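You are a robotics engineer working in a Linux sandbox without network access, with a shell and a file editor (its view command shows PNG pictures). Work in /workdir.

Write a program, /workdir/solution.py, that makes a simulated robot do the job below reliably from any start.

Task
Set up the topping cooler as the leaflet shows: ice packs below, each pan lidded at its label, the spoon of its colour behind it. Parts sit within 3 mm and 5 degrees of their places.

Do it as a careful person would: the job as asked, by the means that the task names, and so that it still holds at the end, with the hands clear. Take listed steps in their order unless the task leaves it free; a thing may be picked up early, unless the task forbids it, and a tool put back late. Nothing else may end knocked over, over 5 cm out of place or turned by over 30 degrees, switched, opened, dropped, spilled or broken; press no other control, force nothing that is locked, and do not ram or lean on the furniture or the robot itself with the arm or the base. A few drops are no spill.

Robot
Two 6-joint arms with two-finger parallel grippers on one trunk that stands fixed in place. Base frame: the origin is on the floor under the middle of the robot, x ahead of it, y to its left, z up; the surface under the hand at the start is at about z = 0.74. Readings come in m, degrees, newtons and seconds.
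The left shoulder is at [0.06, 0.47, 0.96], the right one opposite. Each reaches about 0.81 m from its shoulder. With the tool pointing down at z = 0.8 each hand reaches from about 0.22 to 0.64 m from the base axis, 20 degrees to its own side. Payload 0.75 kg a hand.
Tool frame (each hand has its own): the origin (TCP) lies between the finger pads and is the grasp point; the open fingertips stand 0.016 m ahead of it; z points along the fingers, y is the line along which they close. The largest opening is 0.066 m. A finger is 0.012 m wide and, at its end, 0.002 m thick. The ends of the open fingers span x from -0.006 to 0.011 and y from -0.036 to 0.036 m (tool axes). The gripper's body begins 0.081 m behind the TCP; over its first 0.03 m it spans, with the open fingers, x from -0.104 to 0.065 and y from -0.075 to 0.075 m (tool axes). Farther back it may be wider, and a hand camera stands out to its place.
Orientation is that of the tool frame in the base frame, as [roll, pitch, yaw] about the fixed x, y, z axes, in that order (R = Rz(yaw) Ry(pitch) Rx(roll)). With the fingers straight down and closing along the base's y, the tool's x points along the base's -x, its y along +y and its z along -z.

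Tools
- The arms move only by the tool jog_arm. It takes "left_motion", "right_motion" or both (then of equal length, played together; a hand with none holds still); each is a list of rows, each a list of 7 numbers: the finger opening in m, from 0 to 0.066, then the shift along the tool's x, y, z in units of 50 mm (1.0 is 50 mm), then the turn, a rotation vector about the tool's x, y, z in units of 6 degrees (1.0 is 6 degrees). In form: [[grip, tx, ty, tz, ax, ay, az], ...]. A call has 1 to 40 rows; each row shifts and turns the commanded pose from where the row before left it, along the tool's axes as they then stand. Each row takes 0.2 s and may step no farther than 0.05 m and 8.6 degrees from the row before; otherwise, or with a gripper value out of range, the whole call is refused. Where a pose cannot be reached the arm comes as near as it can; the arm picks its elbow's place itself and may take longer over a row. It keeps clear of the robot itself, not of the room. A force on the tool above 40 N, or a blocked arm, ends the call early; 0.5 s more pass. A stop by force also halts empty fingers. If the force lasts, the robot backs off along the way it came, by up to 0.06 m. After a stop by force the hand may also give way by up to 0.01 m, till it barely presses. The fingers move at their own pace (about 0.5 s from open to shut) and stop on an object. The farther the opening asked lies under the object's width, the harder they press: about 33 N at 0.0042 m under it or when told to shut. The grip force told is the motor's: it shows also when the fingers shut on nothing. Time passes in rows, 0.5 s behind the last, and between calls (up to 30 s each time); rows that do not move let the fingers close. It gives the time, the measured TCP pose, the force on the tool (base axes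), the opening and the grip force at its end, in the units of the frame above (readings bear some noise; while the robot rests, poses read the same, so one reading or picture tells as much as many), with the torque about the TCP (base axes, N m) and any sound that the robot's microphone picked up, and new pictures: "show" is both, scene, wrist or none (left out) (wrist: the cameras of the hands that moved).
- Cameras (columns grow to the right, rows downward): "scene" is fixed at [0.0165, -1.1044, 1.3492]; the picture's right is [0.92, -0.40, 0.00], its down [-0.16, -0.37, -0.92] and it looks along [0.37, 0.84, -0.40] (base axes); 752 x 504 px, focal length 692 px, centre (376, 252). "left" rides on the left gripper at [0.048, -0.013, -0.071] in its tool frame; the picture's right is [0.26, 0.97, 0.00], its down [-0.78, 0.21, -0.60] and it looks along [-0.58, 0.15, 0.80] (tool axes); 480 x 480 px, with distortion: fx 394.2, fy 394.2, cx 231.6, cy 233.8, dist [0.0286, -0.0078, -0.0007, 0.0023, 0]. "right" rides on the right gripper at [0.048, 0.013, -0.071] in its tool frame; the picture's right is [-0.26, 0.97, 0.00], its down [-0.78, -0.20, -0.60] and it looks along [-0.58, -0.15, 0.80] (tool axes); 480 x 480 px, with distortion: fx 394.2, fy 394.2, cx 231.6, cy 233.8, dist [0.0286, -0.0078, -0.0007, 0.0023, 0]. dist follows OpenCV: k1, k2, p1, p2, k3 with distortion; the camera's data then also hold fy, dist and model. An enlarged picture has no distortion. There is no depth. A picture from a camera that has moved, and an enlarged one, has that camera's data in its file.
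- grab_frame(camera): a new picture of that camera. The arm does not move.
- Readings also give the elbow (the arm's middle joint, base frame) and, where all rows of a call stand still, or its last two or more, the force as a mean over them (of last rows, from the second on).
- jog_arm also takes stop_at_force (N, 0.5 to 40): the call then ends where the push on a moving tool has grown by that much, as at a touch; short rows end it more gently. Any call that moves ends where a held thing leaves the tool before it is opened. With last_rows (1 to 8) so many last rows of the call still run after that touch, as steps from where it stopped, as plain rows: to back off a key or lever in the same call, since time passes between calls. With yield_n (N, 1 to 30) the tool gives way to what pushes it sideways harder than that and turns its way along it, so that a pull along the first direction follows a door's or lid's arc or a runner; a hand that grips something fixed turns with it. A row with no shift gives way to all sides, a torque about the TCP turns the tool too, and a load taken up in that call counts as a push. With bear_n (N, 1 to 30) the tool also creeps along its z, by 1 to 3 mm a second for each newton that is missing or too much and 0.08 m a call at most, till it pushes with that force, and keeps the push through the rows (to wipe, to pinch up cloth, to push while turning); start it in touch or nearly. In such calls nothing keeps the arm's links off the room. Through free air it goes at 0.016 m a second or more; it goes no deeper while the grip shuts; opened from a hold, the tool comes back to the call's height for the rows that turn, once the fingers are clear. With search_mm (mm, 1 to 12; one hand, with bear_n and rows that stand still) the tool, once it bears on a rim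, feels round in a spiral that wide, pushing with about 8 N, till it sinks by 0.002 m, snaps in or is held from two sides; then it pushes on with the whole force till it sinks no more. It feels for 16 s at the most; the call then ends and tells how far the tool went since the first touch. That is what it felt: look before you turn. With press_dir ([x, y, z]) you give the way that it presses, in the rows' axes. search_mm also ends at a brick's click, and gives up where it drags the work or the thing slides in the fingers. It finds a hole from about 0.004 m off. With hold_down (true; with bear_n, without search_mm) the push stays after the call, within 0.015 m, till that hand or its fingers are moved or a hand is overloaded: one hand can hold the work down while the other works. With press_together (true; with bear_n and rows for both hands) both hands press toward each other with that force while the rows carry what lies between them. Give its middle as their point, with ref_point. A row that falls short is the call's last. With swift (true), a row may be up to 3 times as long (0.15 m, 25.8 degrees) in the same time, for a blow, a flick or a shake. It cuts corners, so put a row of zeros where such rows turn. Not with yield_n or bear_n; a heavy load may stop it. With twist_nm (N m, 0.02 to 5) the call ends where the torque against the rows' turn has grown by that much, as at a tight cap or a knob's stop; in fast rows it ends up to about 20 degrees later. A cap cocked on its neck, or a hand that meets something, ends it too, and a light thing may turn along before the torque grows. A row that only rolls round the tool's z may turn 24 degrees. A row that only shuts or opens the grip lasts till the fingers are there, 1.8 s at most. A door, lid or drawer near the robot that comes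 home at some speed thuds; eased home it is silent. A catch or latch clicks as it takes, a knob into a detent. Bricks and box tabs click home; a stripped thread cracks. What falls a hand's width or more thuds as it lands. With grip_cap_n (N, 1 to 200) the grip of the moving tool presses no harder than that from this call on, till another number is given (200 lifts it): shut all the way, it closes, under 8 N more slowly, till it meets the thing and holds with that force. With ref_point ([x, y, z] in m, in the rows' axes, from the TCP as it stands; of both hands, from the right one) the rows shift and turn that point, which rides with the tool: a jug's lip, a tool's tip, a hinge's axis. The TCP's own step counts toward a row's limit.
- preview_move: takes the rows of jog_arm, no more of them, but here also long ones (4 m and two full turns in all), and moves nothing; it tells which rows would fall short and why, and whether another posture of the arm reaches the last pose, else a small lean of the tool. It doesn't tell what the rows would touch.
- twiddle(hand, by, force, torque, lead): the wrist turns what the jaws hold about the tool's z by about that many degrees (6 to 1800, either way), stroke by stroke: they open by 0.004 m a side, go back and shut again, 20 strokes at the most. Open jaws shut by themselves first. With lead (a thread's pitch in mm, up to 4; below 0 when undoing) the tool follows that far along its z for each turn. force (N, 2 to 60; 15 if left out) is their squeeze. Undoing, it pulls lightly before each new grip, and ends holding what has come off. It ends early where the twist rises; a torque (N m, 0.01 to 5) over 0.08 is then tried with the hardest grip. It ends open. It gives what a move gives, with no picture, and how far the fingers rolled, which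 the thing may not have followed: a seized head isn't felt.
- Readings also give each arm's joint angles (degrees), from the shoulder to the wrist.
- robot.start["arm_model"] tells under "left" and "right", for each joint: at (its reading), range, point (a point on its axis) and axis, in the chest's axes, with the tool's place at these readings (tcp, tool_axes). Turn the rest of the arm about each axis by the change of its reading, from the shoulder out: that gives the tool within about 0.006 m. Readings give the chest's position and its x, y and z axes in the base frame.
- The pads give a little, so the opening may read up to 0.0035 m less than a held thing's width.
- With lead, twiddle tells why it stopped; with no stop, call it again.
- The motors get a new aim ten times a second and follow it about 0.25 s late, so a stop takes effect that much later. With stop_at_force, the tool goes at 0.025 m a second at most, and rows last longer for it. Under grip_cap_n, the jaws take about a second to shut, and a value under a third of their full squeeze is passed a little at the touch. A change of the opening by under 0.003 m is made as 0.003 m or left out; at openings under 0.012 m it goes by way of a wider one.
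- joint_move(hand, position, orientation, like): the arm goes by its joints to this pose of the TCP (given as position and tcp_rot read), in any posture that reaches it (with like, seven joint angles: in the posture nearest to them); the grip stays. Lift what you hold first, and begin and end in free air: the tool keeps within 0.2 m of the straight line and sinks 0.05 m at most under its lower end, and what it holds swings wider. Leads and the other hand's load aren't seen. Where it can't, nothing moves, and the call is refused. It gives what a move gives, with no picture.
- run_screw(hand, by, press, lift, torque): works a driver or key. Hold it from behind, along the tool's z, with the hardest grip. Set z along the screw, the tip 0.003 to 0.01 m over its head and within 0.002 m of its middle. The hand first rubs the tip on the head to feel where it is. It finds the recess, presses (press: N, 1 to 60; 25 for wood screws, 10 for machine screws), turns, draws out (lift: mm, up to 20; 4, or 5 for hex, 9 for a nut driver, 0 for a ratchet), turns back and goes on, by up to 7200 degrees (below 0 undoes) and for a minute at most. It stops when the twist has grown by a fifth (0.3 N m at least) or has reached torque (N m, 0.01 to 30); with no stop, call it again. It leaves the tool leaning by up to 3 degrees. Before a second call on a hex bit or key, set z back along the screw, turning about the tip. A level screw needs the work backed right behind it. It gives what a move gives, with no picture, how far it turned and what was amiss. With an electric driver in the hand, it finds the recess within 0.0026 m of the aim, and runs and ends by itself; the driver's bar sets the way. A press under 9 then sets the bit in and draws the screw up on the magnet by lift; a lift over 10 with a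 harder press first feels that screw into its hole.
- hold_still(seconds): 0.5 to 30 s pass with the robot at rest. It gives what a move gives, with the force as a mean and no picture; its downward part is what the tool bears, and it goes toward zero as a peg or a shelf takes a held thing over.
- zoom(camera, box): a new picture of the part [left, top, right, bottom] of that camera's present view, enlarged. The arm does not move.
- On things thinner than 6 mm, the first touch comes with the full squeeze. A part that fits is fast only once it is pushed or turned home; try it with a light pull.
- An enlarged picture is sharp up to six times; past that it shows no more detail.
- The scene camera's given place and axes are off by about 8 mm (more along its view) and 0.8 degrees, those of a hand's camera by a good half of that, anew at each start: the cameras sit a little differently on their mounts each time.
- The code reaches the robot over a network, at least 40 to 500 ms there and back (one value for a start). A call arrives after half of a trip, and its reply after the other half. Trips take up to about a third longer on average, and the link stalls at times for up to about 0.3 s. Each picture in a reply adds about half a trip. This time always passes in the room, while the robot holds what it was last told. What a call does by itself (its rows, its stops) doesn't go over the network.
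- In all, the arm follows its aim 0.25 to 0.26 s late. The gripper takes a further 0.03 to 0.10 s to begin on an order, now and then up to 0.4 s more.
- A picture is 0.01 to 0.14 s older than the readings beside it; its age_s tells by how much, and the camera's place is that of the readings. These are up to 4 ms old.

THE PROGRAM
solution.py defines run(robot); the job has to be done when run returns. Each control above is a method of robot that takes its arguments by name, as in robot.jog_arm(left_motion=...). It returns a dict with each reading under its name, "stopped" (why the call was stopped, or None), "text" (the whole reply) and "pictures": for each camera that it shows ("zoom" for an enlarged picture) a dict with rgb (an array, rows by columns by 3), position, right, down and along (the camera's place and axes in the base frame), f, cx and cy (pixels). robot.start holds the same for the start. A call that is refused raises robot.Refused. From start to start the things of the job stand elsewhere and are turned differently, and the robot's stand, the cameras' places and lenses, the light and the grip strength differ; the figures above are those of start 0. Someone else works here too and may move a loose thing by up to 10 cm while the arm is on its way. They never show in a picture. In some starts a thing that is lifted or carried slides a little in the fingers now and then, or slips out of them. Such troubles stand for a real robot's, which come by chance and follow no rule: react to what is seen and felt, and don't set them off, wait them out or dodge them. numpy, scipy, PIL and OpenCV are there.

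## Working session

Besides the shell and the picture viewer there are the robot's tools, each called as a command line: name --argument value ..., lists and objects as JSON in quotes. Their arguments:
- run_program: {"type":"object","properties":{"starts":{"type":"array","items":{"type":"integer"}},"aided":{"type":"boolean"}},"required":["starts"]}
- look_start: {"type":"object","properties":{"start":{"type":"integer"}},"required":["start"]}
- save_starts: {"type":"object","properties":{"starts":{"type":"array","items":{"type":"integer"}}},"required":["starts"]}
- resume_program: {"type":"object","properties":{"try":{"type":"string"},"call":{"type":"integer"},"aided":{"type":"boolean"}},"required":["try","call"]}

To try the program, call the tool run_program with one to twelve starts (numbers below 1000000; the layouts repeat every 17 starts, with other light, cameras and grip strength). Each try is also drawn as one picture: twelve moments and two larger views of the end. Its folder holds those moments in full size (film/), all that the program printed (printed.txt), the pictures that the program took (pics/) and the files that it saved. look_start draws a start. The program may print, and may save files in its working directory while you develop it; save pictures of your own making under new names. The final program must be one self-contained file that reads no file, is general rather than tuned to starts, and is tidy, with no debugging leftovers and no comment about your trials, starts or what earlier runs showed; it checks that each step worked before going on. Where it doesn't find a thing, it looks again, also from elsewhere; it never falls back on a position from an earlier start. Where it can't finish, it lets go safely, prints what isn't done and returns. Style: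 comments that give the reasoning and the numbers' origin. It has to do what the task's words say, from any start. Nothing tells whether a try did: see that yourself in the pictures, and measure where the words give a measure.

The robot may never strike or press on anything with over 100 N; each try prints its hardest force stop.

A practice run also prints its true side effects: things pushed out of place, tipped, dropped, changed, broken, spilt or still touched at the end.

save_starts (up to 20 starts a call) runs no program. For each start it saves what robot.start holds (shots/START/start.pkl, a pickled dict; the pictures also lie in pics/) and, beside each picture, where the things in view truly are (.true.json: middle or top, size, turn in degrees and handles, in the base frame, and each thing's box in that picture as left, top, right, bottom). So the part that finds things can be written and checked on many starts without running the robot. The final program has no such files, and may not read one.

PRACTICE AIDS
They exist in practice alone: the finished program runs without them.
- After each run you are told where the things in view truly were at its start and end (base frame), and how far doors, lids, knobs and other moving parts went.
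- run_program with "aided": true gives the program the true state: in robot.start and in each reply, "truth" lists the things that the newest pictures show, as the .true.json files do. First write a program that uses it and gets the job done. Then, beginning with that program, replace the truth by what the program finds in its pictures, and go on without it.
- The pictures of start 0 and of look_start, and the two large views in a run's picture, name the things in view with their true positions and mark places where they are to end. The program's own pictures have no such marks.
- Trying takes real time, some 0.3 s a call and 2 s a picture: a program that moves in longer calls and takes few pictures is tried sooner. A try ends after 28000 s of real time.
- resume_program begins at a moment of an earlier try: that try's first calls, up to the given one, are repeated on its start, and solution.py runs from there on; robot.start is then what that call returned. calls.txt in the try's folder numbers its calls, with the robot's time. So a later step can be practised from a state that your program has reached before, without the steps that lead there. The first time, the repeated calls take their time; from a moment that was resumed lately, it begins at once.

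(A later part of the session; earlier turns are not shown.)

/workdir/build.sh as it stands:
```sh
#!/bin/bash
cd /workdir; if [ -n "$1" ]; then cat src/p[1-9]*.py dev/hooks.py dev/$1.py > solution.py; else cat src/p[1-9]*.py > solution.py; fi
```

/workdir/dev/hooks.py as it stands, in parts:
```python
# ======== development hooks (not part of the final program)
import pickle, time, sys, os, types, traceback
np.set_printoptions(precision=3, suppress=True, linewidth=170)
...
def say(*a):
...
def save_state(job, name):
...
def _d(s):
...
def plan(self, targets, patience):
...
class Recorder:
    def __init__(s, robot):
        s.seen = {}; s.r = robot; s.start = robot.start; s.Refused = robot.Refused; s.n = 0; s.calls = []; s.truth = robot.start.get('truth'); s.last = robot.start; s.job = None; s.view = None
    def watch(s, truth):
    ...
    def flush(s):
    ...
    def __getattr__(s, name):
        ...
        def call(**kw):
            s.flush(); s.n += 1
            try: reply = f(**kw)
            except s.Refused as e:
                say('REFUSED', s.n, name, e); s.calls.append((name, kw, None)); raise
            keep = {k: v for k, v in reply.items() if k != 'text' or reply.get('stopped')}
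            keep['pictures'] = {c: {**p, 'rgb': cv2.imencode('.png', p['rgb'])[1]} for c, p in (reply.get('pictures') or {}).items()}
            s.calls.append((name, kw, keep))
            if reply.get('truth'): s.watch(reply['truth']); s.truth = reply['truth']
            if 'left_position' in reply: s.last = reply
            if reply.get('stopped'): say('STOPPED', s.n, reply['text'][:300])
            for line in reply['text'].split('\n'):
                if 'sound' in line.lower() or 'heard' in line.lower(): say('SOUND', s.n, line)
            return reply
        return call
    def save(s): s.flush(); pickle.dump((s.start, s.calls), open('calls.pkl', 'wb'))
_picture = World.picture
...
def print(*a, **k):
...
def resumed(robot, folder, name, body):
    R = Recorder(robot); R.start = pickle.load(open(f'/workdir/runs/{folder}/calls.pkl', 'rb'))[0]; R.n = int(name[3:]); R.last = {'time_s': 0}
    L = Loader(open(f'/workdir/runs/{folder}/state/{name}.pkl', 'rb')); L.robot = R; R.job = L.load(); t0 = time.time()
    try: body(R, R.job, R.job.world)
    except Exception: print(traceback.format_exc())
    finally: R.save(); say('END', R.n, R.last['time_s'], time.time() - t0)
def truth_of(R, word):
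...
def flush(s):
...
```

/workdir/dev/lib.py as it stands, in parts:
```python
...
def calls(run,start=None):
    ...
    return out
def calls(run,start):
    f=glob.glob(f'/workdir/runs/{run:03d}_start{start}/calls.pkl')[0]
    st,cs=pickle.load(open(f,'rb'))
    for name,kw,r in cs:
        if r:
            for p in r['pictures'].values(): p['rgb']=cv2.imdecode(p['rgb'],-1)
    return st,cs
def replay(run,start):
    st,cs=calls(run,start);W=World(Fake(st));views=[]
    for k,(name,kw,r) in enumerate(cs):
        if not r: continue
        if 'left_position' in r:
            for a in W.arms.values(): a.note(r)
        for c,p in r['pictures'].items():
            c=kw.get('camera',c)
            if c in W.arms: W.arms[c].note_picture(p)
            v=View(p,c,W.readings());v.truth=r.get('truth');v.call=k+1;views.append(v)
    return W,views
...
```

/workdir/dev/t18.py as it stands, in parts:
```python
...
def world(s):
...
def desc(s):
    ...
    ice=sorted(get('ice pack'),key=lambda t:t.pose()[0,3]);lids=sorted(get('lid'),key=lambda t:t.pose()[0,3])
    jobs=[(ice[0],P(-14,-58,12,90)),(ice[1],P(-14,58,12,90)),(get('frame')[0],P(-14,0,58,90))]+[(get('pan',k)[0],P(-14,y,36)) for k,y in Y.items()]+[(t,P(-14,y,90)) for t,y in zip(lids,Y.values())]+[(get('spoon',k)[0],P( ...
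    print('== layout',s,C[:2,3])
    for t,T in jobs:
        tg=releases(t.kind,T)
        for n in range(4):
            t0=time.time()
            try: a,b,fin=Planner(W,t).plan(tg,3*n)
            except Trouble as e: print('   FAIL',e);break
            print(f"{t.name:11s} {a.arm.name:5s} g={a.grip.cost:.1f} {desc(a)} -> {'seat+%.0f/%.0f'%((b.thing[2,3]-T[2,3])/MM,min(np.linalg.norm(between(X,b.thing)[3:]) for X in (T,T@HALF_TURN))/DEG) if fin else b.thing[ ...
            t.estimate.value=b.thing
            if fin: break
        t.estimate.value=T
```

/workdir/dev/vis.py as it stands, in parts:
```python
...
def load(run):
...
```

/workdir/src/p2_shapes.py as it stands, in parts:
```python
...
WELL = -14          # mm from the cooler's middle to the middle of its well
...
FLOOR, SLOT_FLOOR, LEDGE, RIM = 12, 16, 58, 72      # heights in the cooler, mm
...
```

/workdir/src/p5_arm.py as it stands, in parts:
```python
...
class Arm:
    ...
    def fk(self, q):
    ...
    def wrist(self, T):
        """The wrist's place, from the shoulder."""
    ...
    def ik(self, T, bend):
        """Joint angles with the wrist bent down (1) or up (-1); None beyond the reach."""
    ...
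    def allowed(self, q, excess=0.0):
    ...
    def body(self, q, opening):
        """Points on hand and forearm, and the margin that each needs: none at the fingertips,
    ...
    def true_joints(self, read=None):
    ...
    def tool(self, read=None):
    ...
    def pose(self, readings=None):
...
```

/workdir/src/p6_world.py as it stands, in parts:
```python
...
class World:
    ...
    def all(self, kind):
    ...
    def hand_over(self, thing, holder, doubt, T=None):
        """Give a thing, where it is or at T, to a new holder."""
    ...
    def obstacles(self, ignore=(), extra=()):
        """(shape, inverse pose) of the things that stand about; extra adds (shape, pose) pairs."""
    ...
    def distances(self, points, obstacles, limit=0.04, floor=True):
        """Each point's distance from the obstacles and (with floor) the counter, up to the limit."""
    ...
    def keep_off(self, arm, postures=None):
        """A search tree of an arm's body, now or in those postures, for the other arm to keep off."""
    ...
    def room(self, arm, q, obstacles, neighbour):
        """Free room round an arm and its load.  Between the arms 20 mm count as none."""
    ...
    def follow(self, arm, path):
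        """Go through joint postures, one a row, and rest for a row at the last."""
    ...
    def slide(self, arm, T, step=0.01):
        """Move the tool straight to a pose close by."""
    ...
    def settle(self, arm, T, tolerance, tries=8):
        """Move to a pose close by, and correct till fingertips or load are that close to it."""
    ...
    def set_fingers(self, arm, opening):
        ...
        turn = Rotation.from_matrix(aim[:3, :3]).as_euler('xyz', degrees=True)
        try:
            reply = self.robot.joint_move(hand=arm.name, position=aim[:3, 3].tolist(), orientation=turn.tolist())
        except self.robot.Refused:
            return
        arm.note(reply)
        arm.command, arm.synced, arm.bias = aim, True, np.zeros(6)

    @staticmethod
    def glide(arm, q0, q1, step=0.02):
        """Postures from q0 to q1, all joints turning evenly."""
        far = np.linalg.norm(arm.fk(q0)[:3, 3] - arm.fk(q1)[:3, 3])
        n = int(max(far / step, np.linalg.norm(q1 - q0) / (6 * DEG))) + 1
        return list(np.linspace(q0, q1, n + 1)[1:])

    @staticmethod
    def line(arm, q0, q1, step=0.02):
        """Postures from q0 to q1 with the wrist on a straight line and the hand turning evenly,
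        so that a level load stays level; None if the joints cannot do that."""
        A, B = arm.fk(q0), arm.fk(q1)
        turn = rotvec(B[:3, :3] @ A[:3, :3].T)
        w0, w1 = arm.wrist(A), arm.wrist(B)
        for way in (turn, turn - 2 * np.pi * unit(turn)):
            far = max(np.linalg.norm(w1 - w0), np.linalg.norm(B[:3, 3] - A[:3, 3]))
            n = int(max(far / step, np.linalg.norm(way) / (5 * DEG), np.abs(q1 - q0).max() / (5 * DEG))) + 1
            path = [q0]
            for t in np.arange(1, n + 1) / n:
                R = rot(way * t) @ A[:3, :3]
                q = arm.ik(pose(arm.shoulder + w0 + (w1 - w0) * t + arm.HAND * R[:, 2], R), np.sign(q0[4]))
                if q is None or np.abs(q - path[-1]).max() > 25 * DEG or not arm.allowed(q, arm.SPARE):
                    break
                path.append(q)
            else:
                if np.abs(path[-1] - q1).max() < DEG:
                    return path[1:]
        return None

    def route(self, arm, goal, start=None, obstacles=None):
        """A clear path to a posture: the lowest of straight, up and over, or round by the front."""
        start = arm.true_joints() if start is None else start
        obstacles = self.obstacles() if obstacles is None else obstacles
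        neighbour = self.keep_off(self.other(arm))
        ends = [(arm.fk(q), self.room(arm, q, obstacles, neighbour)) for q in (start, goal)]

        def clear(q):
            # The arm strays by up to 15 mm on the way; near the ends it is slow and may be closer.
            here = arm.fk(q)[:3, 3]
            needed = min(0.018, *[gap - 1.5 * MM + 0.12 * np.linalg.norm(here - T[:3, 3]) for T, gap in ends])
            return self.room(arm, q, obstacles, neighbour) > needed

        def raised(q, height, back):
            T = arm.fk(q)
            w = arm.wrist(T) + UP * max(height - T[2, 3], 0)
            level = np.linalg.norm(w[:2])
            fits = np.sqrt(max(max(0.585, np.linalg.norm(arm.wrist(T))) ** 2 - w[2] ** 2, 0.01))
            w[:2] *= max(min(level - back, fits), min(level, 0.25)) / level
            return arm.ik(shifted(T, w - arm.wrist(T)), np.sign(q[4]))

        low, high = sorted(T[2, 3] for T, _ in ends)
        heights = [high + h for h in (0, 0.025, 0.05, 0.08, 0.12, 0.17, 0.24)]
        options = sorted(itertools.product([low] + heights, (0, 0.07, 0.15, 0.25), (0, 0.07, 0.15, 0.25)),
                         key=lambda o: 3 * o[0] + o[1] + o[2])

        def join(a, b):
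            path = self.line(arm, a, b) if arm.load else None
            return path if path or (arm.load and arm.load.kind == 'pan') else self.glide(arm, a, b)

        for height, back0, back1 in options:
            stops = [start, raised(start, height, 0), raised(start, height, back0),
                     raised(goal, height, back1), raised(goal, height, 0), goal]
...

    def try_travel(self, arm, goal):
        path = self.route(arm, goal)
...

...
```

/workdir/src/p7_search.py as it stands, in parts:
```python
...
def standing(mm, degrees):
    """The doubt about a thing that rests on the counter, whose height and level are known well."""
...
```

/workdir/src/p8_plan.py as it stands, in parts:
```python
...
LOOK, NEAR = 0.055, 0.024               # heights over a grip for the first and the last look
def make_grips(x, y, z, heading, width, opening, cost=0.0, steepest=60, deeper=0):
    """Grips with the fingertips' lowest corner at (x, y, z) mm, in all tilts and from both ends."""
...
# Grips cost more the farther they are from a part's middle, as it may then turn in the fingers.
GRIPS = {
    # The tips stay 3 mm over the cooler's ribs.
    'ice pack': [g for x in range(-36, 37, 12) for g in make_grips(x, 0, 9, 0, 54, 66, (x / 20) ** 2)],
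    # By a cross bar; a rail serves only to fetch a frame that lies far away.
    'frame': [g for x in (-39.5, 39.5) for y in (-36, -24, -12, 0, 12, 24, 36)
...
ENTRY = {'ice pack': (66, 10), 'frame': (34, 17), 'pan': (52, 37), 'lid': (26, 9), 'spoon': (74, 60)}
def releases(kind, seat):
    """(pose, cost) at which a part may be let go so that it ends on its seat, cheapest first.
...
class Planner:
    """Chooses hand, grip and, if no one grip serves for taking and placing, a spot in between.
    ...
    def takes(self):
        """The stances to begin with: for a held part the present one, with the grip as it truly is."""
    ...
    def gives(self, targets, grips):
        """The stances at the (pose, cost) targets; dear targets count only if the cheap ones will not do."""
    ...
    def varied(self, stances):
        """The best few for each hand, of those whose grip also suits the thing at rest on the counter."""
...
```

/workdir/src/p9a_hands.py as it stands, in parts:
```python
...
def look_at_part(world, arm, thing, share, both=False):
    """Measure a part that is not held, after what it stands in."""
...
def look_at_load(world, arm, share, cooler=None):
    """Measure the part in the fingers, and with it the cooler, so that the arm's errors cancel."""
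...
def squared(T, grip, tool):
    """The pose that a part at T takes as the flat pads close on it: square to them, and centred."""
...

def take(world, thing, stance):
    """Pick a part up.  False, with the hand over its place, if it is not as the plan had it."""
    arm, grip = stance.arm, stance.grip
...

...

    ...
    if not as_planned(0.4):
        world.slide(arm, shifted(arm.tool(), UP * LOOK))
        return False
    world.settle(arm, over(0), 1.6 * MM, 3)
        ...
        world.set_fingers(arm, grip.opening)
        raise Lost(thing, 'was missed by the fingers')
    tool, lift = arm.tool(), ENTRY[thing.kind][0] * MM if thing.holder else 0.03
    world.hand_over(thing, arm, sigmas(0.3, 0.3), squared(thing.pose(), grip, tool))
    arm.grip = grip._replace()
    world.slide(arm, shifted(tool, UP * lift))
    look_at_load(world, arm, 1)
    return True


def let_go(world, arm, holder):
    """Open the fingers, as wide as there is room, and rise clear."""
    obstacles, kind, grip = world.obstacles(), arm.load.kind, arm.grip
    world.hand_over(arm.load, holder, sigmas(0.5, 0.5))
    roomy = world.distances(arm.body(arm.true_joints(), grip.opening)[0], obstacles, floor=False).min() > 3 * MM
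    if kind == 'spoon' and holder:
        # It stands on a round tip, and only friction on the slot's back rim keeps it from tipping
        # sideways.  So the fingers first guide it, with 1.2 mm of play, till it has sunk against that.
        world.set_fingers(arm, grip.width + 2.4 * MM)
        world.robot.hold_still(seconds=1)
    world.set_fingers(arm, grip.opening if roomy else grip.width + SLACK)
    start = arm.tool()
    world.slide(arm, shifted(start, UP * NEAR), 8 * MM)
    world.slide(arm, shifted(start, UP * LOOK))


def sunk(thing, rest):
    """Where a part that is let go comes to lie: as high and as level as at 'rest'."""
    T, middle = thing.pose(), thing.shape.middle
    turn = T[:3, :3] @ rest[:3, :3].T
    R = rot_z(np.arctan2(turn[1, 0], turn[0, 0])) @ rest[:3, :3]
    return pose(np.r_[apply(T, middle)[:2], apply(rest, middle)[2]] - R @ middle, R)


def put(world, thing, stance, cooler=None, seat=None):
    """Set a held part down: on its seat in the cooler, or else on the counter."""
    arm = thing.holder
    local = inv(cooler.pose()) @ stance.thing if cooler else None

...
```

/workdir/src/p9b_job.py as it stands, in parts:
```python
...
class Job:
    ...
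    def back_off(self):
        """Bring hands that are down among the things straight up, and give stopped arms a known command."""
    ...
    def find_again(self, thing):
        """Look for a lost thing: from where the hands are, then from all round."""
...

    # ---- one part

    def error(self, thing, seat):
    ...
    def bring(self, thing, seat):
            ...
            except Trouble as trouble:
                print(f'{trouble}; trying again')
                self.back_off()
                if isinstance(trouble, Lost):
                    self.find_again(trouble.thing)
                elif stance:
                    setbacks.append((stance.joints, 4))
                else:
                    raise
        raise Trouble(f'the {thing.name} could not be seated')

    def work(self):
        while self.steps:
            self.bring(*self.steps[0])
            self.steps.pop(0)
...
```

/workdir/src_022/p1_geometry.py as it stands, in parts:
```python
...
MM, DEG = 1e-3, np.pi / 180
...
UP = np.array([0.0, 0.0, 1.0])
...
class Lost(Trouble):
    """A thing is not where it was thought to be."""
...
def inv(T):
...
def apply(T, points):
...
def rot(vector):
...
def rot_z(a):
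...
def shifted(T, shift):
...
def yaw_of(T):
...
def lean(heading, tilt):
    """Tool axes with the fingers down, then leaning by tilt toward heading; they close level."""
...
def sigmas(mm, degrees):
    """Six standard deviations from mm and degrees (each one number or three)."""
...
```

```bash
cd /workdir; python3 - <<'E'
f='dev/hooks.py'
s=open(f).read()
s=s.replace("s.calls.append((name, kw, None)); raise","pickle.dump((name, kw, None), s.file); raise").replace("s.calls.append((name, kw, keep))","pickle.dump((name, kw, keep), s.file); s.file.flush()")
s=s.replace("s.calls = [];","s.file = open('calls.pkl', 'wb'); pickle.dump(robot.start, s.file);")
s=s.replace("def save(s): s.flush(); pickle.dump((s.start, s.calls), open('calls.pkl', 'wb'))","def save(s): s.flush(); s.file.close()")
s=s.replace("R.start = pickle.load(open(f'/workdir/runs/{folder}/calls.pkl', 'rb'))[0]","R.start = pickle.load(open(f'/workdir/runs/{folder}/calls.pkl', 'rb'))")
open(f,'w').write(s)
f='dev/lib.py'
s=open(f).read()
a=s.index("def calls(run,start):"); b=s.index("def replay(")
s=s[:a]+'''def calls(run,start,decode=True):
    f=open(f'/workdir/runs/{run:03d}_start{start}/calls.pkl','rb');st=pickle.load(f);cs=[]
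    if isinstance(st,tuple): st,cs=st
    while True:
        try: cs.append(pickle.load(f))
        except Exception: break
    for name,kw,r in cs:
        if r and decode:
            for p in r['pictures'].values(): p['rgb']=cv2.imdecode(p['rgb'],-1)
    return st,cs
'''+s[b:]
open(f,'w').write(s)
f='dev/t18.py'
s=open(f).read()
a=s.index("        for n in range(4):")
s=s[:a].replace("Y[k],12)","Y[k],16)")+'''        out=[]
        for n in range(4):
            t0=time.time()
            try:
                leg=Planner(W,t,[]).plan(tg,5+2*n);a=leg.take;arm=a.arm;W.home=lambda a:0
                other=W.other(arm);other.joints=other.ik(pose((0.30,0.44*other.side,1.15),lean(0,10*DEG)),1);arm.opening=a.grip.opening
                r1=W.route(arm,arm.ik(shifted(arm.fk(a.joints),UP*LOOK),np.sign(a.joints[4])))
                arm.joints=a.joints;arm.opening=a.grip.width;W.hand_over(t,arm,sigmas(1,1),squared(t.pose(),a.grip,arm.tool()));arm.grip=a.grip._replace()
                arm.joints=arm.ik(shifted(arm.fk(a.joints),UP*(.074 if t.kind=='spoon' and n==0 else .03)),np.sign(a.joints[4]))
                t1=time.time();leg2=Planner(W,t,[]).plan(tg,6+2*n);b=leg2.give;fin=leg2.final;t2=time.time()
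                q=arm.ik(shifted(arm.fk(b.joints),UP*(ENTRY[t.kind][0]*MM if fin else .03)),np.sign(b.joints[4]));r2=W.route(arm,q)
                arm.joints=arm.ik(shifted(arm.fk(b.joints),UP*LOOK),np.sign(b.joints[4]));W.hand_over(t,None,sigmas(1,1),b.thing)
                if arm.joints is None: arm.joints=q;out.append('NORISE')
            except Trouble as e: out.append(f'FAIL {e}');break
            out.append(f"{arm.name[0]}{'' if r1 else ' NOWAY1'}{'' if r2 else ' NOWAY2'}{'' if leg.final==fin else ' CHANGED'} {leg.cost:.0f}/{leg2.cost:.0f}{'B' if min(a.joints[4],b.joints[4])<0 else ''} {'seat' if fin else b.thing[:2,3].round(2)} {t1-t0:.0f}+{t2-t1:.0f}s")
            if fin: break
        print(f'{t.name:11s}',' | '.join(out),flush=True)
        W.hand_over(t,None,sigmas(1,1),T)
'''
open(f,'w').write(s)
E
cd dev; export OMP_NUM_THREADS=1 OPENBLAS_NUM_THREADS=1; (python3 t18.py 0 1 2 3 4 5 6 7 8 > o1.txt 2>&1 &  python3 t18.py 9 10 11 12 13 14 15 16 > o2.txt 2>&1; wait); cat o1.txt o2.txt | grep -E "==|NO|FAIL|CHANGED|Error|line|\|.*\||[0-9]{2}\+|\+[0-9]{2}s| [0-9]{2}/"
```

```text
== layout 0 [0.544 0.07 ]
frame       l NOWAY2 4/2 seat 1+1s
brown spoon l 4/2 [ 0.38 -0.18] 3+1s | r 13/12 seat 0+0s
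== layout 1 [ 0.544 -0.03 ]
frame       l NOWAY2 6/3 [0.35 0.  ] 2+1s | r 1/1 seat 2+1s
== layout 2 [0.544 0.07 ]
brown spoon l 6/1 [0.3  0.26] 3+1s | r 12/11 seat 0+0s
== layout 3 [0.594 0.07 ]
ice pack    l 14/11 seat 3+3s
brown spoon l 4/2 [ 0.46 -0.  ] 3+0s | l 4/1 [ 0.42 -0.  ] 0+0s | l 4/1 [ 0.42 -0.  ] 0+0s | l 4/1 [ 0.42 -0.  ] 0+0s
== layout 4 [0.544 0.12 ]
== layout 5 [0.544 0.12 ]
lid         r 4/2 [0.35 0.12] 10+5s | l 1/1 seat 1+1s
== layout 6 [0.544 0.02 ]
== layout 7 [ 0.594 -0.03 ]
ice pack    l 12/10 seat 4+4s
frame       l NOWAY2 3/1 [0.35 0.06] 1+1s | r 1/1 seat 2+1s
red spoon   l 4/2 [ 0.46 -0.  ] 3+0s | l 4/1 [ 0.42 -0.  ] 0+0s | l 4/1 [ 0.42 -0.  ] 0+0s | l 4/1 [ 0.42 -0.  ] 0+0s
blue spoon  l 4/2 [ 0.46 -0.  ] 3+0s | l 4/1 [ 0.42 -0.  ] 0+0s | l 4/1 [ 0.42 -0.  ] 0+0s | l 4/1 [ 0.42 -0.  ] 0+0s
== layout 8 [0.544 0.07 ]
brown spoon l 4/2 [ 0.38 -0.18] 3+1s | r 13/12 seat 0+0s
== layout 9 [0.544 0.02 ]
== layout 10 [ 0.544 -0.03 ]
== layout 11 [0.544 0.02 ]
== layout 12 [0.544 0.12 ]
== layout 13 [0.544 0.07 ]
brown spoon l 4/1 [ 0.38 -0.18] 5+1s | r 13/12 seat 0+1s
== layout 14 [ 0.544 -0.03 ]
== layout 15 [0.544 0.12 ]
== layout 16 [ 0.544 -0.03 ]
frame       l 10/3 [0.35 0.06] 1+1s | r 1/1 seat 2+1s
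```

```bash
cd /workdir/dev; cat > t27.py <<'E'
from t18 import *
for s in (3,7):
  W,c=world(s);C=c.pose();P=lambda x,y,z,yaw=0:C@pose(np.array([x,y,z])*MM,rot_z(yaw*DEG))
  for k,y in dict(red=79,blue=0,brown=-79).items():
    t=[t for t in W.things if t.kind=='spoon' and t.colour==k][0]
    pl=Planner(W,t,[]);G=pl.gives(releases('spoon',P(76,y,16)),pl.grips);V=pl.varied(G)
    print(s,k,t.pose()[:3,3],len(G),len(V))
    for g in sorted(G,key=lambda g:g.cost+g.grip.cost)[:4]: print('    ',g.arm.name,desc(g),round(g.grip.cost,1),g.thing[2,3].round(3),[(r@g.grip.tool)[2,2].round(2) for r in pl.rests], g.grip.tool[:3,3]/MM)
W,c=world(0);t=W.all('frame')[0];C=c.pose();tg=releases('frame',P(-14,0,58,90))
leg=Planner(W,t,[]).plan(tg,5);a=leg.take;arm=a.arm;print(desc(a),desc(leg.give))
arm.joints=a.joints;arm.opening=a.grip.width;W.hand_over(t,arm,sigmas(1,1),squared(t.pose(),a.grip,arm.tool()));arm.grip=a.grip._replace()
arm.joints=arm.ik(shifted(arm.fk(a.joints),UP*.03),1);b=Planner(W,t,[]).plan(tg,6).give;q=arm.ik(shifted(arm.fk(b.joints),UP*.034),np.sign(b.joints[4]));print(desc(b))
print([W.room(arm,x,W.obstacles(),W.keep_off(W.other(arm))) for x in (arm.joints,q)],[(t.name,t.pose()[:3,3]) for t in W.things if t.pose()[1,3]>0.1])
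E
python3 t27.py
```

```text
3 red [0.504 0.446 0.745] 24 10
     left c=1.1 tilt=48F q=[-35  50  57  43  39 118] 0.4 0.756 [np.float64(-0.77), np.float64(0.77)] [-12.554   0.    125.427]
     left c=1.6 tilt=58F q=[-37  49  66  69  33  93] 0.0 0.756 [np.float64(-0.87), np.float64(0.87)] [-13.682   0.    123.632]
     left c=1.6 tilt=48F q=[ -35   50   57 -137  -39  -62] 0.4 0.756 [np.float64(-0.77), np.float64(0.77)] [-12.554   0.    125.427]
     left c=2.1 tilt=58F q=[ -37   49   66 -111  -33  -87] 0.0 0.756 [np.float64(-0.87), np.float64(0.87)] [-13.682   0.    123.632]
3 blue [0.541 0.421 0.745] 24 10
     left c=2.7 tilt=68F q=[-44  62  47  78  41  86] 0.0 0.756 [np.float64(-0.94), np.float64(0.94)] [-14.395   0.    121.543]
     left c=3.2 tilt=68F q=[ -44   62   47 -102  -41  -94] 0.0 0.756 [np.float64(-0.94), np.float64(0.94)] [-14.395   0.    121.543]
     left c=3.2 tilt=58F q=[-43  63  39  55  44 108] 0.0 0.756 [np.float64(-0.87), np.float64(0.87)] [-13.682   0.    123.632]
     left c=3.7 tilt=58F q=[ -43   63   39 -125  -44  -72] 0.0 0.756 [np.float64(-0.87), np.float64(0.87)] [-13.682   0.    123.632]
3 brown [0.467 0.472 0.745] 0 0
7 red [0.551 0.371 0.745] 18 10
     left c=4.0 tilt=68F q=[-45  67  37  72  44  93] 0.0 0.756 [np.float64(-0.94), np.float64(0.94)] [-14.395   0.    121.543]
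     left c=4.5 tilt=68F q=[ -45   67   37 -108  -44  -87] 0.0 0.756 [np.float64(-0.94), np.float64(0.94)] [-14.395   0.    121.543]
     left c=6.2 tilt=68 q=[-45  67  36  71  44 -86] 0.0 0.756 [np.float64(-0.94), np.float64(0.94)] [-12.856   0.    125.772]
     left c=6.2 tilt=68F q=[-45  64  42  75  40  91] 0.0 0.756 [np.float64(-0.94), np.float64(0.94)] [-14.395   0.    121.543]
7 blue [0.595 0.379 0.745] 12 10
     right c=9.9 tilt=68F q=[ 45  67  37 -72  38 -96] 0.0 0.756 [np.float64(-0.94), np.float64(0.94)] [-14.395   0.    121.543]
     right c=10.4 tilt=68F q=[ 45  67  37 108 -38  84] 0.0 0.756 [np.float64(-0.94), np.float64(0.94)] [-14.395   0.    121.543]
     right c=12.1 tilt=68 q=[ 45  67  36 -71  38  83] 0.0 0.756 [np.float64(-0.94), np.float64(0.94)] [-12.856   0.    125.772]
     right c=12.3 tilt=68F q=[ 45  66  37 -71  38 -96] 0.0 0.761 [np.float64(-0.94), np.float64(0.94)] [-14.395   0.    121.543]
7 brown [0.506 0.363 0.745] 22 10
     right c=1.6 tilt=58F q=[  40   55   55  -62   38 -100] 0.0 0.756 [np.float64(-0.87), np.float64(0.87)] [-13.682   0.    123.632]
     right c=2.1 tilt=58F q=[ 40  55  55 118 -38  80] 0.0 0.756 [np.float64(-0.87), np.float64(0.87)] [-13.682   0.    123.632]
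     right c=2.4 tilt=68F q=[ 41  55  61 -87  38 -76] 0.0 0.756 [np.float64(-0.94), np.float64(0.94)] [-14.395   0.    121.543]
     right c=2.2 tilt=48F q=[  39   57   43  -40   46 -122] 0.4 0.756 [np.float64(-0.77), np.float64(0.77)] [-12.554   0.    125.427]
c=1.7 tilt=30 q=[-4 62 51 -4 38  7] c=1.6 tilt=30 q=[-45  43  75  31  43 -64]
c=1.6 tilt=30 q=[-45  43  75  31  43 -64]
[np.float64(0.018240360300171427), np.float64(0.02009975124224165)] [('ice pack', array([0.413, 0.289, 0.74 ])), ('ice pack', array([0.524, 0.303, 0.74 ])), ('frame', array([0.727, 0.374, 0.77 ])), ('red spoon', array([0.537, 0.416, 0.745])), ('blue spoon', array([0.582, 0.419, 0.745])), ('brown spoon', array([0.492, 0.413, 0.745])), ('stand', array([0.539, 0.416, 0.74 ]))]
```

```bash
cd /workdir/dev; cat > t27.py <<'E'
from t18 import *
for s in range(17):
  W,c=world(s);C=c.pose();out=[]
  free=next((d for d in range(0,60,2) if W.distances(apply(shifted(C,(-d*MM,0,0)),c.shape.skin),W.obstacles([c]),floor=False).min()<0.006),60)
  for d in (0,0.03):
   for k,y in dict(red=79,blue=0,brown=-79).items():
    t=[t for t in W.things if t.kind=='spoon' and t.colour==k][0]
    pl=Planner(W,t,[]);pl.obstacles=[];G=pl.gives(releases('spoon',C@pose((.076-d,y*MM,.016))),pl.grips)
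    out.append('/'.join(f"{min([g.cost+g.grip.cost for g in G if g.arm.name==n],default=99):.0f}" for n in ('left','right')))
  print(s,C[:2,3],free,out,W.all('stand')[0].pose()[:2,3],round(yaw_of(W.all('stand')[0].pose())/DEG))
W,c=world(0);t=[t for t in W.all('spoon') if t.colour=='brown'][0];pl=Planner(W,t,[]);tg=releases('spoon',c.pose()@pose((.076,-.079,.016)))
for g in pl.takes()[:12]: print('take',desc(g),g.grip.cost,g.grip.tool[:3,2].round(2))
for g in pl.gives(tg,pl.grips)[:8]: print('give',g.arm.name,desc(g),g.grip.cost,g.grip.tool[:3,2].round(2))
E
python3 t27.py
```

```text
0 [0.544 0.07 ] 60 ['1/99', '2/99', '7/3', '1/99', '1/99', '3/2'] [0.539 0.416] 4
1 [ 0.544 -0.03 ] 32 ['2/99', '99/2', '99/1', '2/99', '99/2', '99/1'] [0.453 0.325] -14
2 [0.544 0.07 ] 14 ['1/99', '2/99', '7/3', '1/99', '1/99', '3/2'] [0.409 0.439] 4
3 [0.594 0.07 ] 60 ['1/99', '3/99', '99/99', '1/99', '2/99', '99/7'] [0.506 0.445] -34
4 [0.544 0.12 ] 42 ['1/99', '1/99', '2/99', '1/99', '1/99', '2/99'] [0.425 0.479] -13
5 [0.544 0.12 ] 60 ['1/99', '1/99', '2/99', '1/99', '1/99', '2/99'] [0.415 0.508] -5
6 [0.544 0.02 ] 60 ['1/99', '3/99', '99/2', '1/99', '2/4', '99/1'] [0.491 0.428] -2
7 [ 0.594 -0.03 ] 60 ['4/99', '99/10', '99/2', '2/99', '99/3', '99/1'] [0.553 0.371] 11
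8 [0.544 0.07 ] 60 ['1/99', '2/99', '7/3', '1/99', '1/99', '3/2'] [0.475 0.441] 14
9 [0.544 0.02 ] 34 ['1/99', '3/99', '99/2', '1/99', '2/4', '99/1'] [0.479 0.404] 7
10 [ 0.544 -0.03 ] 60 ['2/99', '99/2', '99/1', '2/99', '99/2', '99/1'] [0.487 0.336] -8
11 [0.544 0.02 ] 60 ['1/99', '3/99', '99/2', '1/99', '2/4', '99/1'] [0.463 0.421] -7
12 [0.544 0.12 ] 16 ['1/99', '1/99', '2/99', '1/99', '1/99', '2/99'] [0.449 0.513] 21
13 [0.544 0.07 ] 60 ['1/99', '2/99', '7/3', '1/99', '1/99', '3/2'] [0.535 0.477] 34
14 [ 0.544 -0.03 ] 60 ['2/99', '99/2', '99/1', '2/99', '99/2', '99/1'] [0.48  0.381] -34
15 [0.544 0.12 ] 60 ['1/99', '1/99', '2/99', '1/99', '1/99', '2/99'] [0.48  0.483] 13
16 [ 0.544 -0.03 ] 60 ['2/99', '99/2', '99/1', '2/99', '99/2', '99/1'] [0.461 0.35 ] -6
take c=0.3 tilt=5F q=[ -7  28  87  -1  70 -10] 0.0 [ 0.  0. -1.]
take c=0.5 tilt=5 q=[ -8  22  97   1  57 -12] 0.0 [ 0.17  0.   -0.98]
take c=0.9 tilt=15 q=[ -9  16 106   5  43 -16] 0.0 [ 0.34  0.   -0.94]
take c=0.3 tilt=15F q=[-6 35 75 -3 84 -9] 0.9791964490214027 [-0.17  0.   -0.98]
take c=0.3 tilt=5F q=[ -7  29  88  -1  68 -10] 1.0 [ 0.  0. -1.]
take c=1.3 tilt=25 q=[-10  12 115  12  28 -24] 0.0 [ 0.5   0.   -0.87]
take c=0.5 tilt=5 q=[ -8  23  98   1  55 -12] 1.0 [ 0.17  0.   -0.98]
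take c=1.8 tilt=55F q=[-15  12 137 145  27  21] 0.0 [ 0.87 -0.   -0.5 ]
take c=1.8 tilt=5 q=[ -7  27  88  -1  70 169] 0.0 [ 0.  0. -1.]
take c=0.9 tilt=15 q=[ -9  17 107   5  41 -16] 1.0 [ 0.34  0.   -0.94]
take c=2.0 tilt=65F q=[-16  17 141 154  44  11] 0.0 [ 0.94 -0.   -0.34]
take c=1.2 tilt=5F q=[ -8  21  98   1  56 167] 0.9791964490214027 [ 0.17 -0.   -0.98]
give right c=3.6 tilt=68F q=[ 52  66  39 -74  49 -89] 0.0 [ 0.94 -0.   -0.34]
give right c=4.1 tilt=68F q=[ 52  66  39 106 -49  91] 0.0 [ 0.94 -0.   -0.34]
give right c=5.7 tilt=68 q=[ 52  66  39 -73  49  90] 0.0 [ 0.94  0.   -0.34]
give right c=6.2 tilt=68 q=[ 52  66  39 107 -49 -90] 0.0 [ 0.94  0.   -0.34]
give right c=5.6 tilt=68 q=[ 52  67  39 -74  49  92] 1.0 [ 0.94  0.   -0.34]
give right c=6.1 tilt=68 q=[ 52  67  39 106 -49 -88] 1.0 [ 0.94  0.   -0.34]
give right c=5.9 tilt=68F q=[ 52  65  39 -73  49 -90] 0.0 [ 0.94 -0.   -0.34]
give right c=6.4 tilt=68F q=[ 52  65  39 107 -49  90] 0.0 [ 0.94 -0.   -0.34]
```

```bash
cd /workdir; python3 - <<'E'
f='src/p6_world.py'
s=open(f).read()
a=s.index("    def route(self"); b=s.index("    def try_travel")
s=s[:a]+'''    @staticmethod
    def raised(arm, q, height, back):
        """The posture with the tool lifted to a height, and drawn back by that much or as the reach demands."""
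        T = arm.fk(q)
        w = arm.wrist(T) + UP * max(height - T[2, 3], 0)
        level = np.linalg.norm(w[:2])
        fits = np.sqrt(max(max(0.585, np.linalg.norm(arm.wrist(T))) ** 2 - w[2] ** 2, 0.01))
        w[:2] *= max(min(level - back, fits), min(level, 0.25)) / level
        return arm.ik(shifted(T, w - arm.wrist(T)), np.sign(q[4]))

    def ways(self, arm, start, goal):
        """Postures to pass through, simplest first: straight, up and over, round by the front, and
        at last by way of random ones over both ends."""
        low, high = sorted(arm.fk(q)[2, 3] for q in (start, goal))
        heights, backs = [low] + [high + h for h in (0, 0.025, 0.05, 0.08, 0.12, 0.17, 0.24)], (0, 0.07, 0.15, 0.25)
        for height, back0, back1 in sorted(itertools.product(heights, backs, backs), key=lambda o: 3 * o[0] + o[1] + o[2]):
            yield [self.raised(arm, q, height, back) for q, back in ((start, 0), (start, back0), (goal, back1), (goal, 0))]
        rng, level = np.random.default_rng(0), arm.load and arm.load.kind == 'pan'

        def over(q):
            T, turn = arm.fk(q), rng.normal(size=3) * (not level, not level, 1.5) * 12 * DEG
            shift = rng.uniform((-0.15, -0.15, 0), (0.1, 0.15, 0.2))
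            return arm.ik(pose(T[:3, 3] + shift, rot(turn) @ T[:3, :3]), np.sign(q[4]))

        exits, entries = ([over(q) for _ in range(count)] for q, count in ((start, 150), (goal, 150)))
        for i, k in sorted(itertools.product(range(150), repeat=2), key=sum):
            yield [exits[i], entries[k]]

    def route(self, arm, goal):
        """A clear path to a posture, or None."""
        start, obstacles, neighbour = arm.true_joints(), self.obstacles(), self.keep_off(self.other(arm))
        ends = [(arm.fk(q), self.room(arm, q, obstacles, neighbour)) for q in (start, goal)]
        known = {}

        def clear(q):
            # The arm strays by up to 15 mm on the way; near the ends it is slow and may be closer.
            here = arm.fk(q)[:3, 3]
            needed = min(0.018, *[gap - 1.5 * MM + 0.12 * np.linalg.norm(here - T[:3, 3]) for T, gap in ends])
            return self.room(arm, q, obstacles, neighbour) > needed

        def leg(a, b):
            key = a.tobytes() + b.tobytes()
            if key not in known:
                path = self.line(arm, a, b) if arm.load else None
                if path is None and not (arm.load and arm.load.kind == 'pan'):
                    path = self.glide(arm, a, b)
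                known[key] = path if path and all(clear(q) for k in (0, 2, 1, 3) for q in path[::-1][k::4]) else None
            return known[key]

        for way in self.ways(arm, start, goal):
            if len(known) > 900:    # about 20 s of searching
                break
            if all(q is not None and arm.allowed(q, arm.SPARE) for q in way):
                stops = [start, *way, goal]
                pairs = [(a, b) for a, b in zip(stops, stops[1:]) if np.abs(a - b).max() > 0.01 * DEG]
                if all(leg(a, b) for a, b in pairs[-1:] + pairs):
                    # A pause keeps a corner sharp.
                    return [q for a, b in pairs for q in leg(a, b) + [b]] or [goal]
        return None

'''+s[b:]
s=s.replace("([over(q) for _ in range(count)] for q, count in ((start, 150), (goal, 150)))","([over(q) for _ in range(150)] for q in (start, goal))")
open(f,'w').write(s)

f='src/p8_plan.py'
s=open(f).read()
s=s.replace("""GRIPS = {
""","""GRIPS = {
    # By the front wall, with the tips 3 mm over the ledge inside it.
    'cooler': [g for y in (-15, 0, 15) for g in make_grips(WELL - 72, y, LEDGE + 3, 90, 9, 28, (y / 15) ** 2)],
""")
open(f,'w').write(s)

f='src/p9a_hands.py'
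s=open(f).read()
s=s.replace('''def take(world, thing, stance):
    """Pick a part up.  False, with the hand over its place, if it is not as the plan had it."""''','''def grasp(world, thing, stance):
    """Shut the fingers on a thing.  False, with the hand over its place, if it is not as the plan had it."""''')
s=s.replace('''        raise Lost(thing, 'was missed by the fingers')
    tool, lift''','''        raise Lost(thing, 'was missed by the fingers')
    return True


def rise(world, arm):
    """Take the open fingers up, slowly while they are still beside what they held."""
    start = arm.tool()
    world.slide(arm, shifted(start, UP * NEAR), 8 * MM)
    world.slide(arm, shifted(start, UP * LOOK))


def drag(world, thing, stance, shift):
    """Slide a thing over the counter."""
    arm = stance.arm
    if grasp(world, thing, stance):
        start, bias = arm.tool(), arm.bias
        try:
            world.slide(arm, shifted(start, shift), 3 * MM)
            world.settle(arm, shifted(start, shift), 4 * MM, 4)
            # The arm is sprung by the pull; left so, it would jerk as the fingers open.
            arm.bias, arm.sense = bias, np.zeros(6)
            world.follow(arm, [arm.true_joints()])
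        finally:
            arm.bias = bias
            moved = (arm.tool()[:3, 3] - start[:3, 3]) * (1, 1, 0)
            world.hand_over(thing, None, standing(3, 3), shifted(thing.pose(), moved))
            world.set_fingers(arm, stance.grip.opening)
        rise(world, arm)
        look_at_part(world, arm, thing, 1, both=True)


def take(world, thing, stance):
    """Pick a part up, if it is as the plan had it."""
    arm, grip = stance.arm, stance.grip
    if not grasp(world, thing, stance):
        return
    tool, lift''')
s=s.replace("""    look_at_load(world, arm, 1)
    return True
""","""    look_at_load(world, arm, 1)
""")
s=s.replace("""    start = arm.tool()
    world.slide(arm, shifted(start, UP * NEAR), 8 * MM)
    world.slide(arm, shifted(start, UP * LOOK))


def sunk""","""    rise(world, arm)


def sunk""")
s=s.replace("        world.slide(arm, shifted(arm.tool(), UP * LOOK))\n        return False","        rise(world, arm)\n        return False")
open(f,'w').write(s)

f='src/p9b_job.py'
s=open(f).read()
s=s.replace("""    # ---- one part
""",'''    # ---- the cooler

    def awkwardness(self, shift):
        """What the hardest spoon would cost to put in, with the cooler shifted and otherwise complete."""
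        place = shifted(self.cooler.pose(), shift)
        worst = 0
        for spoon, seat in self.steps[-3:]:
            planner = Planner(self.world, spoon, [])
            planner.obstacles = [(t.shape, inv(place @ T)) for t, T in self.steps if t is not spoon]
            gives = planner.gives([(place @ seat, 0)], planner.grips)
            worst = max(worst, min([s.cost + s.grip.cost for s in gives], default=50))
        return worst

    def draw_near(self):
        """The spoon slots lie at the very end of the arms' reach, or beyond it.  If one is too
        awkward, the empty cooler is drawn nearer: by 38 mm at most, of the 50 that the task allows."""
        world, cooler = self.world, self.cooler
        if self.awkwardness(np.zeros(3)) < 7:
            return
        obstacles, options = world.obstacles([cooler]), [np.zeros(3)]
        for length, angle in itertools.product((0.02, 0.038), (0, 30, -30, 60, -60)):
            shift = -length * rot_z(angle * DEG)[:, 0]
            if world.distances(apply(cooler.pose(), cooler.shape.skin) + shift, obstacles, floor=False).min() > 0.008:
                options.append(shift)
        # Pulled by its front wall, the cooler keeps its heading best on a straight pull.
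        goal = cooler.pose()[:3, 3] + min(options, key=lambda s: self.awkwardness(s) + 100 * abs(s[1]))
        setbacks = []
        for _ in range(4):
            shift, stances = goal - cooler.pose()[:3, 3], Planner(world, cooler, setbacks).takes()
            if not stances or not 0.008 < np.linalg.norm(shift) < 0.045:
                return
            try:
                drag(world, cooler, stances[0], shift)
            except Trouble as trouble:
                setbacks.append((stances[0].joints, 4))
                self.recover(trouble)

    # ---- one part
''')
s=s.replace("""                print(f'{trouble}; trying again')
                self.back_off()
                if isinstance(trouble, Lost):
                    self.find_again(trouble.thing)
                elif stance:
                    setbacks.append((stance.joints, 4))
                else:
                    raise
""","""                if stance is None:
                    raise
                setbacks.append((stance.joints, 1 if isinstance(trouble, Lost) else 4))
                self.recover(trouble)
""")
s=s.replace("""    # ---- the cooler
""","""    def recover(self, trouble):
        print(f'{trouble}; trying again')
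        self.back_off()
        if isinstance(trouble, Lost):
            self.find_again(trouble.thing)

    # ---- the cooler
""")
s=s.replace("""    def work(self):
""","""    def work(self):
        self.draw_near()
""")
open(f,'w').write(s)
f='dev/t18.py'
s=open(f).read()
s=s.replace("    print('== layout',s,C[:2,3])","""    J=Job.__new__(Job);J.world=W;J.cooler=c;J.steps=[(t,inv(C)@T) for t,T in jobs];t0=time.time();w0=J.awkwardness(np.zeros(3))
    def drag(world,thing,stance,shift): print('== drag',shift,stance.arm.name,desc(stance));thing.estimate.value=shifted(thing.pose(),shift)
    lib.drag=drag;J.draw_near();jobs=[(t,c.pose()@T) for t,T in J.steps]
    print('== layout',s,C[:2,3],round(w0,1),round(J.awkwardness(np.zeros(3)),1),f'{time.time()-t0:.0f}s')""")
s=s.replace("r2=W.route(arm,q)","r2=W.route(arm,q);t3=time.time()").replace("{t2-t1:.0f}s","{t2-t1:.0f}+{t3-t2:.0f}s")
open(f,'w').write(s)
E
cd dev; export OMP_NUM_THREADS=1 OPENBLAS_NUM_THREADS=1; (python3 t18.py 0 1 2 3 4 5 6 7 8 > o1.txt 2>&1 &  python3 t18.py 9 10 11 12 13 14 15 16 > o2.txt 2>&1; wait); cat o1.txt o2.txt | grep -E "==|NO|FAIL|CHANGED|Error|line|\|.*\||[0-9]{2}\+|\+([0-9]{2}|[3-9])s| ([0-9]{2}|[89])/"
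```

```text
== drag [-0.038  0.     0.   ] left c=0.3 tilt=10F q=[ -42   46   65   -8   62 -129]
== layout 0 [0.544 0.07 ] 50 2.2 2s
== layout 1 [ 0.544 -0.03 ] 2.5 2.5 0s
== drag [-0.01   0.017  0.   ] left c=0.3 tilt=10F q=[ -42   46   65   -8   62 -129]
== layout 2 [0.544 0.07 ] 50 3.4 2s
frame       l 8/2 [0.35 0.12] 1+1+1s | l 1/0 seat 3+1+0s
brown spoon l 12/9 seat 0+0+0s
== drag [-0.033 -0.019  0.   ] left c=0.3 tilt=20F q=[ -36   51   59  -19   60 -118]
== layout 3 [0.594 0.07 ] 50 3.8 1s
ice pack    l 9/7 seat 6+7+0s
brown spoon l 4/1 [ 0.3  -0.18] 4+1+0s | r 12/11 seat 0+0+0s
== layout 4 [0.544 0.12 ] 2.1 2.1 0s
== layout 5 [0.544 0.12 ] 2.1 2.1 0s
brown spoon l 8/3 seat 0+0+0s
== layout 6 [0.544 0.02 ] 3.1 3.1 0s
blue spoon  l 6/1B [0.4  0.24] 4+2+0s | l 9/4 seat 0+0+0s
== drag [-0.038  0.     0.   ] right c=0.4 tilt=30F q=[ 36  53  57  30  55 112]
== layout 7 [ 0.594 -0.03 ] 50 3.1 1s
blue spoon  l 4/2 [0.43 0.18] 4+1+0s | r 9/4 seat 0+0+0s
== drag [-0.038  0.     0.   ] left c=0.3 tilt=10F q=[ -42   46   65   -8   62 -129]
== layout 8 [0.544 0.07 ] 50 2.2 2s
== layout 9 [0.544 0.02 ] 3.1 3.1 1s
blue spoon  l 8/4 seat 1+0+0s
== layout 10 [ 0.544 -0.03 ] 2.5 2.5 0s
lid         r 9/4 seat 0+0+0s
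== layout 11 [0.544 0.02 ] 3.1 3.1 1s
blue spoon  l 6/1B [0.4  0.14] 3+2+0s | l 9/4 seat 1+0+0s
== layout 12 [0.544 0.12 ] 2.1 2.1 1s
lid         r 8/3 seat 1+0+0s
== drag [-0.038  0.     0.   ] left c=0.3 tilt=10F q=[ -42   46   65   -8   62 -129]
== layout 13 [0.544 0.07 ] 50 2.2 3s
== layout 14 [ 0.544 -0.03 ] 2.5 2.5 1s
== layout 15 [0.544 0.12 ] 2.1 2.1 0s
== layout 16 [ 0.544 -0.03 ] 2.5 2.5 0s
frame       l 10/3 [0.35 0.06] 2+3+0s | r 1/1 seat 2+1+0s
```

```bash
cd /workdir; python3 - <<'E'
f='src/p9b_job.py'
s=open(f).read()
s=s.replace("""            planner.obstacles = [(t.shape, inv(place @ T)) for t, T in self.steps if t is not spoon]
            gives = planner.gives([(place @ seat, 0)], planner.grips)
""","""            planner.obstacles = [(t.shape, inv(place @ T)) for t, T in [(self.cooler, np.eye(4)), *self.steps]
                                 if t is not spoon]
            gives = planner.gives(releases('spoon', place @ seat), planner.grips)
""")
open(f,'w').write(s)
E
cd dev; cat > t27.py <<'E'
from t18 import *
for s in (3,2,7):
    W,c=world(s);C=c.pose();P=lambda x,y,z,yaw=0:pose(np.array([x,y,z])*MM,rot_z(yaw*DEG))
    get=lambda k,col=None:[t for t in W.things if t.kind==k and t.colour==col]
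    Y=dict(red=79,blue=0,brown=-79);lids=get('lid')
    jobs=[(get('frame')[0],P(-14,0,58,90))]+[(get('pan',k)[0],P(-14,y,36)) for k,y in Y.items()]+[(t,P(-14,y,90)) for t,y in zip(lids,Y.values())]+[(get('spoon',k)[0],P(76,Y[k],16)) for k in('brown','red','blue')]
    J=Job.__new__(Job);J.world=W;J.cooler=c;J.steps=jobs
    print(s,[(l,a,round(J.awkwardness(-l*rot_z(a*DEG)[:,0]),1)) for l in (0,.02,.038) for a in ((0,30,-30,60,-60,90,-90) if l else (0,))])
    if s==3:
      for sh in ((-.033,-.019,0),(-.038,0,0),(-.019,.033,0)):
        place=shifted(C,sh);spoon,seat=jobs[-3];pl=Planner(W,spoon,[]);pl.obstacles=[(t.shape,inv(place@T)) for t,T in [(c,np.eye(4)),*jobs] if t is not spoon]
        for g in sorted(pl.gives(releases('spoon',place@seat),pl.grips),key=lambda g:g.cost+g.grip.cost)[:3]:
            pts,m=g.arm.body(g.joints,.0214);d=W.distances(pts,pl.obstacles)-m;k=d.argmin()
            print('  ',g.arm.name,desc(g),g.grip.cost,g.thing[2,3].round(3),d[k].round(4),apply(inv(g.arm.fk(g.joints)),pts[k])/MM,apply(inv(place),pts[k])/MM)
E
python3 t27.py
```

```text
3 [(0, 0, 50), (0.02, 0, 50), (0.02, 30, 50), (0.02, -30, 50), (0.02, 60, 50), (0.02, -60, 50), (0.02, 90, 50), (0.02, -90, 50), (0.038, 0, 50), (0.038, 30, np.float64(9.6)), (0.038, -30, 50), (0.038, 60, np.float64(11.1)), (0.038, -60, 50), (0.038, 90, 50), (0.038, -90, 50)]
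   right c=9.6 tilt=58F q=[  47   62   38  -55   46 -107] 0.0 0.761 0.0024 [-108.   23.  -99.] [ -73.137 -109.848  105.907]
   right c=10.1 tilt=58F q=[ 47  62  38 125 -46  73] 0.0 0.761 0.0024 [-108.   23.  -99.] [ -73.137 -109.848  105.907]
   right c=10.7 tilt=58 q=[ 47  61  42 -56  42  72] 0.0 0.756 0.0039 [ 67.  13. -69.] [-25.8   -76.628 123.595]
2 [(0, 0, np.float64(11.0)), (0.02, 0, np.float64(4.6)), (0.02, 30, np.float64(4.0)), (0.02, -30, np.float64(8.3)), (0.02, 60, np.float64(3.9)), (0.02, -60, np.float64(8.1)), (0.02, 90, np.float64(4.3)), (0.02, -90, np.float64(10.8)), (0.038, 0, np.float64(3.7)), (0.038, 30, np.float64(2.3)), (0.038, -30, np.float64(3.8)), (0.038, 60, np.float64(2.5)), (0.038, -60, np.float64(3.7)), (0.038, 90, np.float64(4.1)), (0.038, -90, np.float64(4.3))]
7 [(0, 0, 50), (0.02, 0, 50), (0.02, 30, np.float64(11.1)), (0.02, -30, 50), (0.02, 60, 50), (0.02, -60, 50), (0.02, 90, 50), (0.02, -90, 50), (0.038, 0, np.float64(6.0)), (0.038, 30, np.float64(8.3)), (0.038, -30, 50), (0.038, 60, 50), (0.038, -60, 50), (0.038, 90, 50), (0.038, -90, 50)]
```

```bash
cd /workdir; python3 - <<'E'
f='src/p9b_job.py'
s=open(f).read()
s=s.replace("itertools.product((0.02, 0.038), (0, 30, -30, 60, -60))","itertools.product((0.02, 0.032, 0.043), range(-60, 61, 20))").replace("by 38 mm at most","by 43 mm at most")
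s=s.replace("self.awkwardness(s) + 100 * abs(s[1]))","self.awkwardness(s) + np.abs(s) @ (30, 60, 0))").replace("0.008 < np.linalg.norm(shift) < 0.045","0.005 < np.linalg.norm(shift) < 0.05")
open(f,'w').write(s)
f='dev/hooks.py'
s=open(f).read()
s+='''_drag = drag
def drag(world, thing, stance, shift):
    R = world.robot; say('LEG drag', R.n, thing.pose()[:3, 3], shift, stance.arm.name, _d(stance), R.__dict__.get('cooler_truth')); save_state(R.job, f'leg{R.n:04d}')
    _drag(world, thing, stance, shift); say('LEG dragged', R.n, thing.pose()[:3, 3], yaw_of(thing.pose()) / DEG, truth_of(R, 'cooler'))
'''
s=s.replace("import pickle, time","cv2.setNumThreads(1)\nimport pickle, time")
open(f,'w').write(s)
E
./build.sh e8; cd dev; python3 t18.py 3 7 2 | grep -E "==|spoon|ice"
```

```text
== drag [-0.04  -0.015  0.   ] left c=0.3 tilt=20F q=[ -36   51   59  -19   60 -118]
== layout 3 [0.594 0.07 ] 50 8.3 4s
ice pack    l 7/5 seat 4+3+0s
ice pack    l 1/0 seat 1+1+0s
brown spoon l 4/2 [0.3  0.26] 3+1+0s | r 10/9 seat 0+0+0s
red spoon   l 3/2 seat 0+0+0s
blue spoon  l 6/3 seat 0+0+0s
== drag [-0.043  0.     0.   ] right c=0.4 tilt=30F q=[ 36  53  57  30  55 112]
== layout 7 [ 0.594 -0.03 ] 50 4.7 5s
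ice pack    l 1/0 [0.3 0. ] 1+1+0s | r 1/1 seat 1+1+0s
ice pack    l 4/4 seat 2+2+0s
brown spoon l 4/2 [ 0.38 -0.18] 3+1+0s | r 5/3 seat 0+0+0s
red spoon   l 5/3 seat 0+0+0s
blue spoon  l 4/2 [ 0.38 -0.18] 3+1+0s | r 7/6 seat 0+0+0s
== drag [-0.01   0.017  0.   ] left c=0.3 tilt=10F q=[ -42   46   65   -8   62 -129]
== layout 2 [0.544 0.07 ] 11.0 8.1 2s
ice pack    l 3/2 seat 1+1+0s
ice pack    l 1/0 seat 2+1+0s
brown spoon l 12/9 seat 0+0+0s
red spoon   l 3/2 seat 0+0+0s
blue spoon  l 5/3 seat 0+0+0s
```

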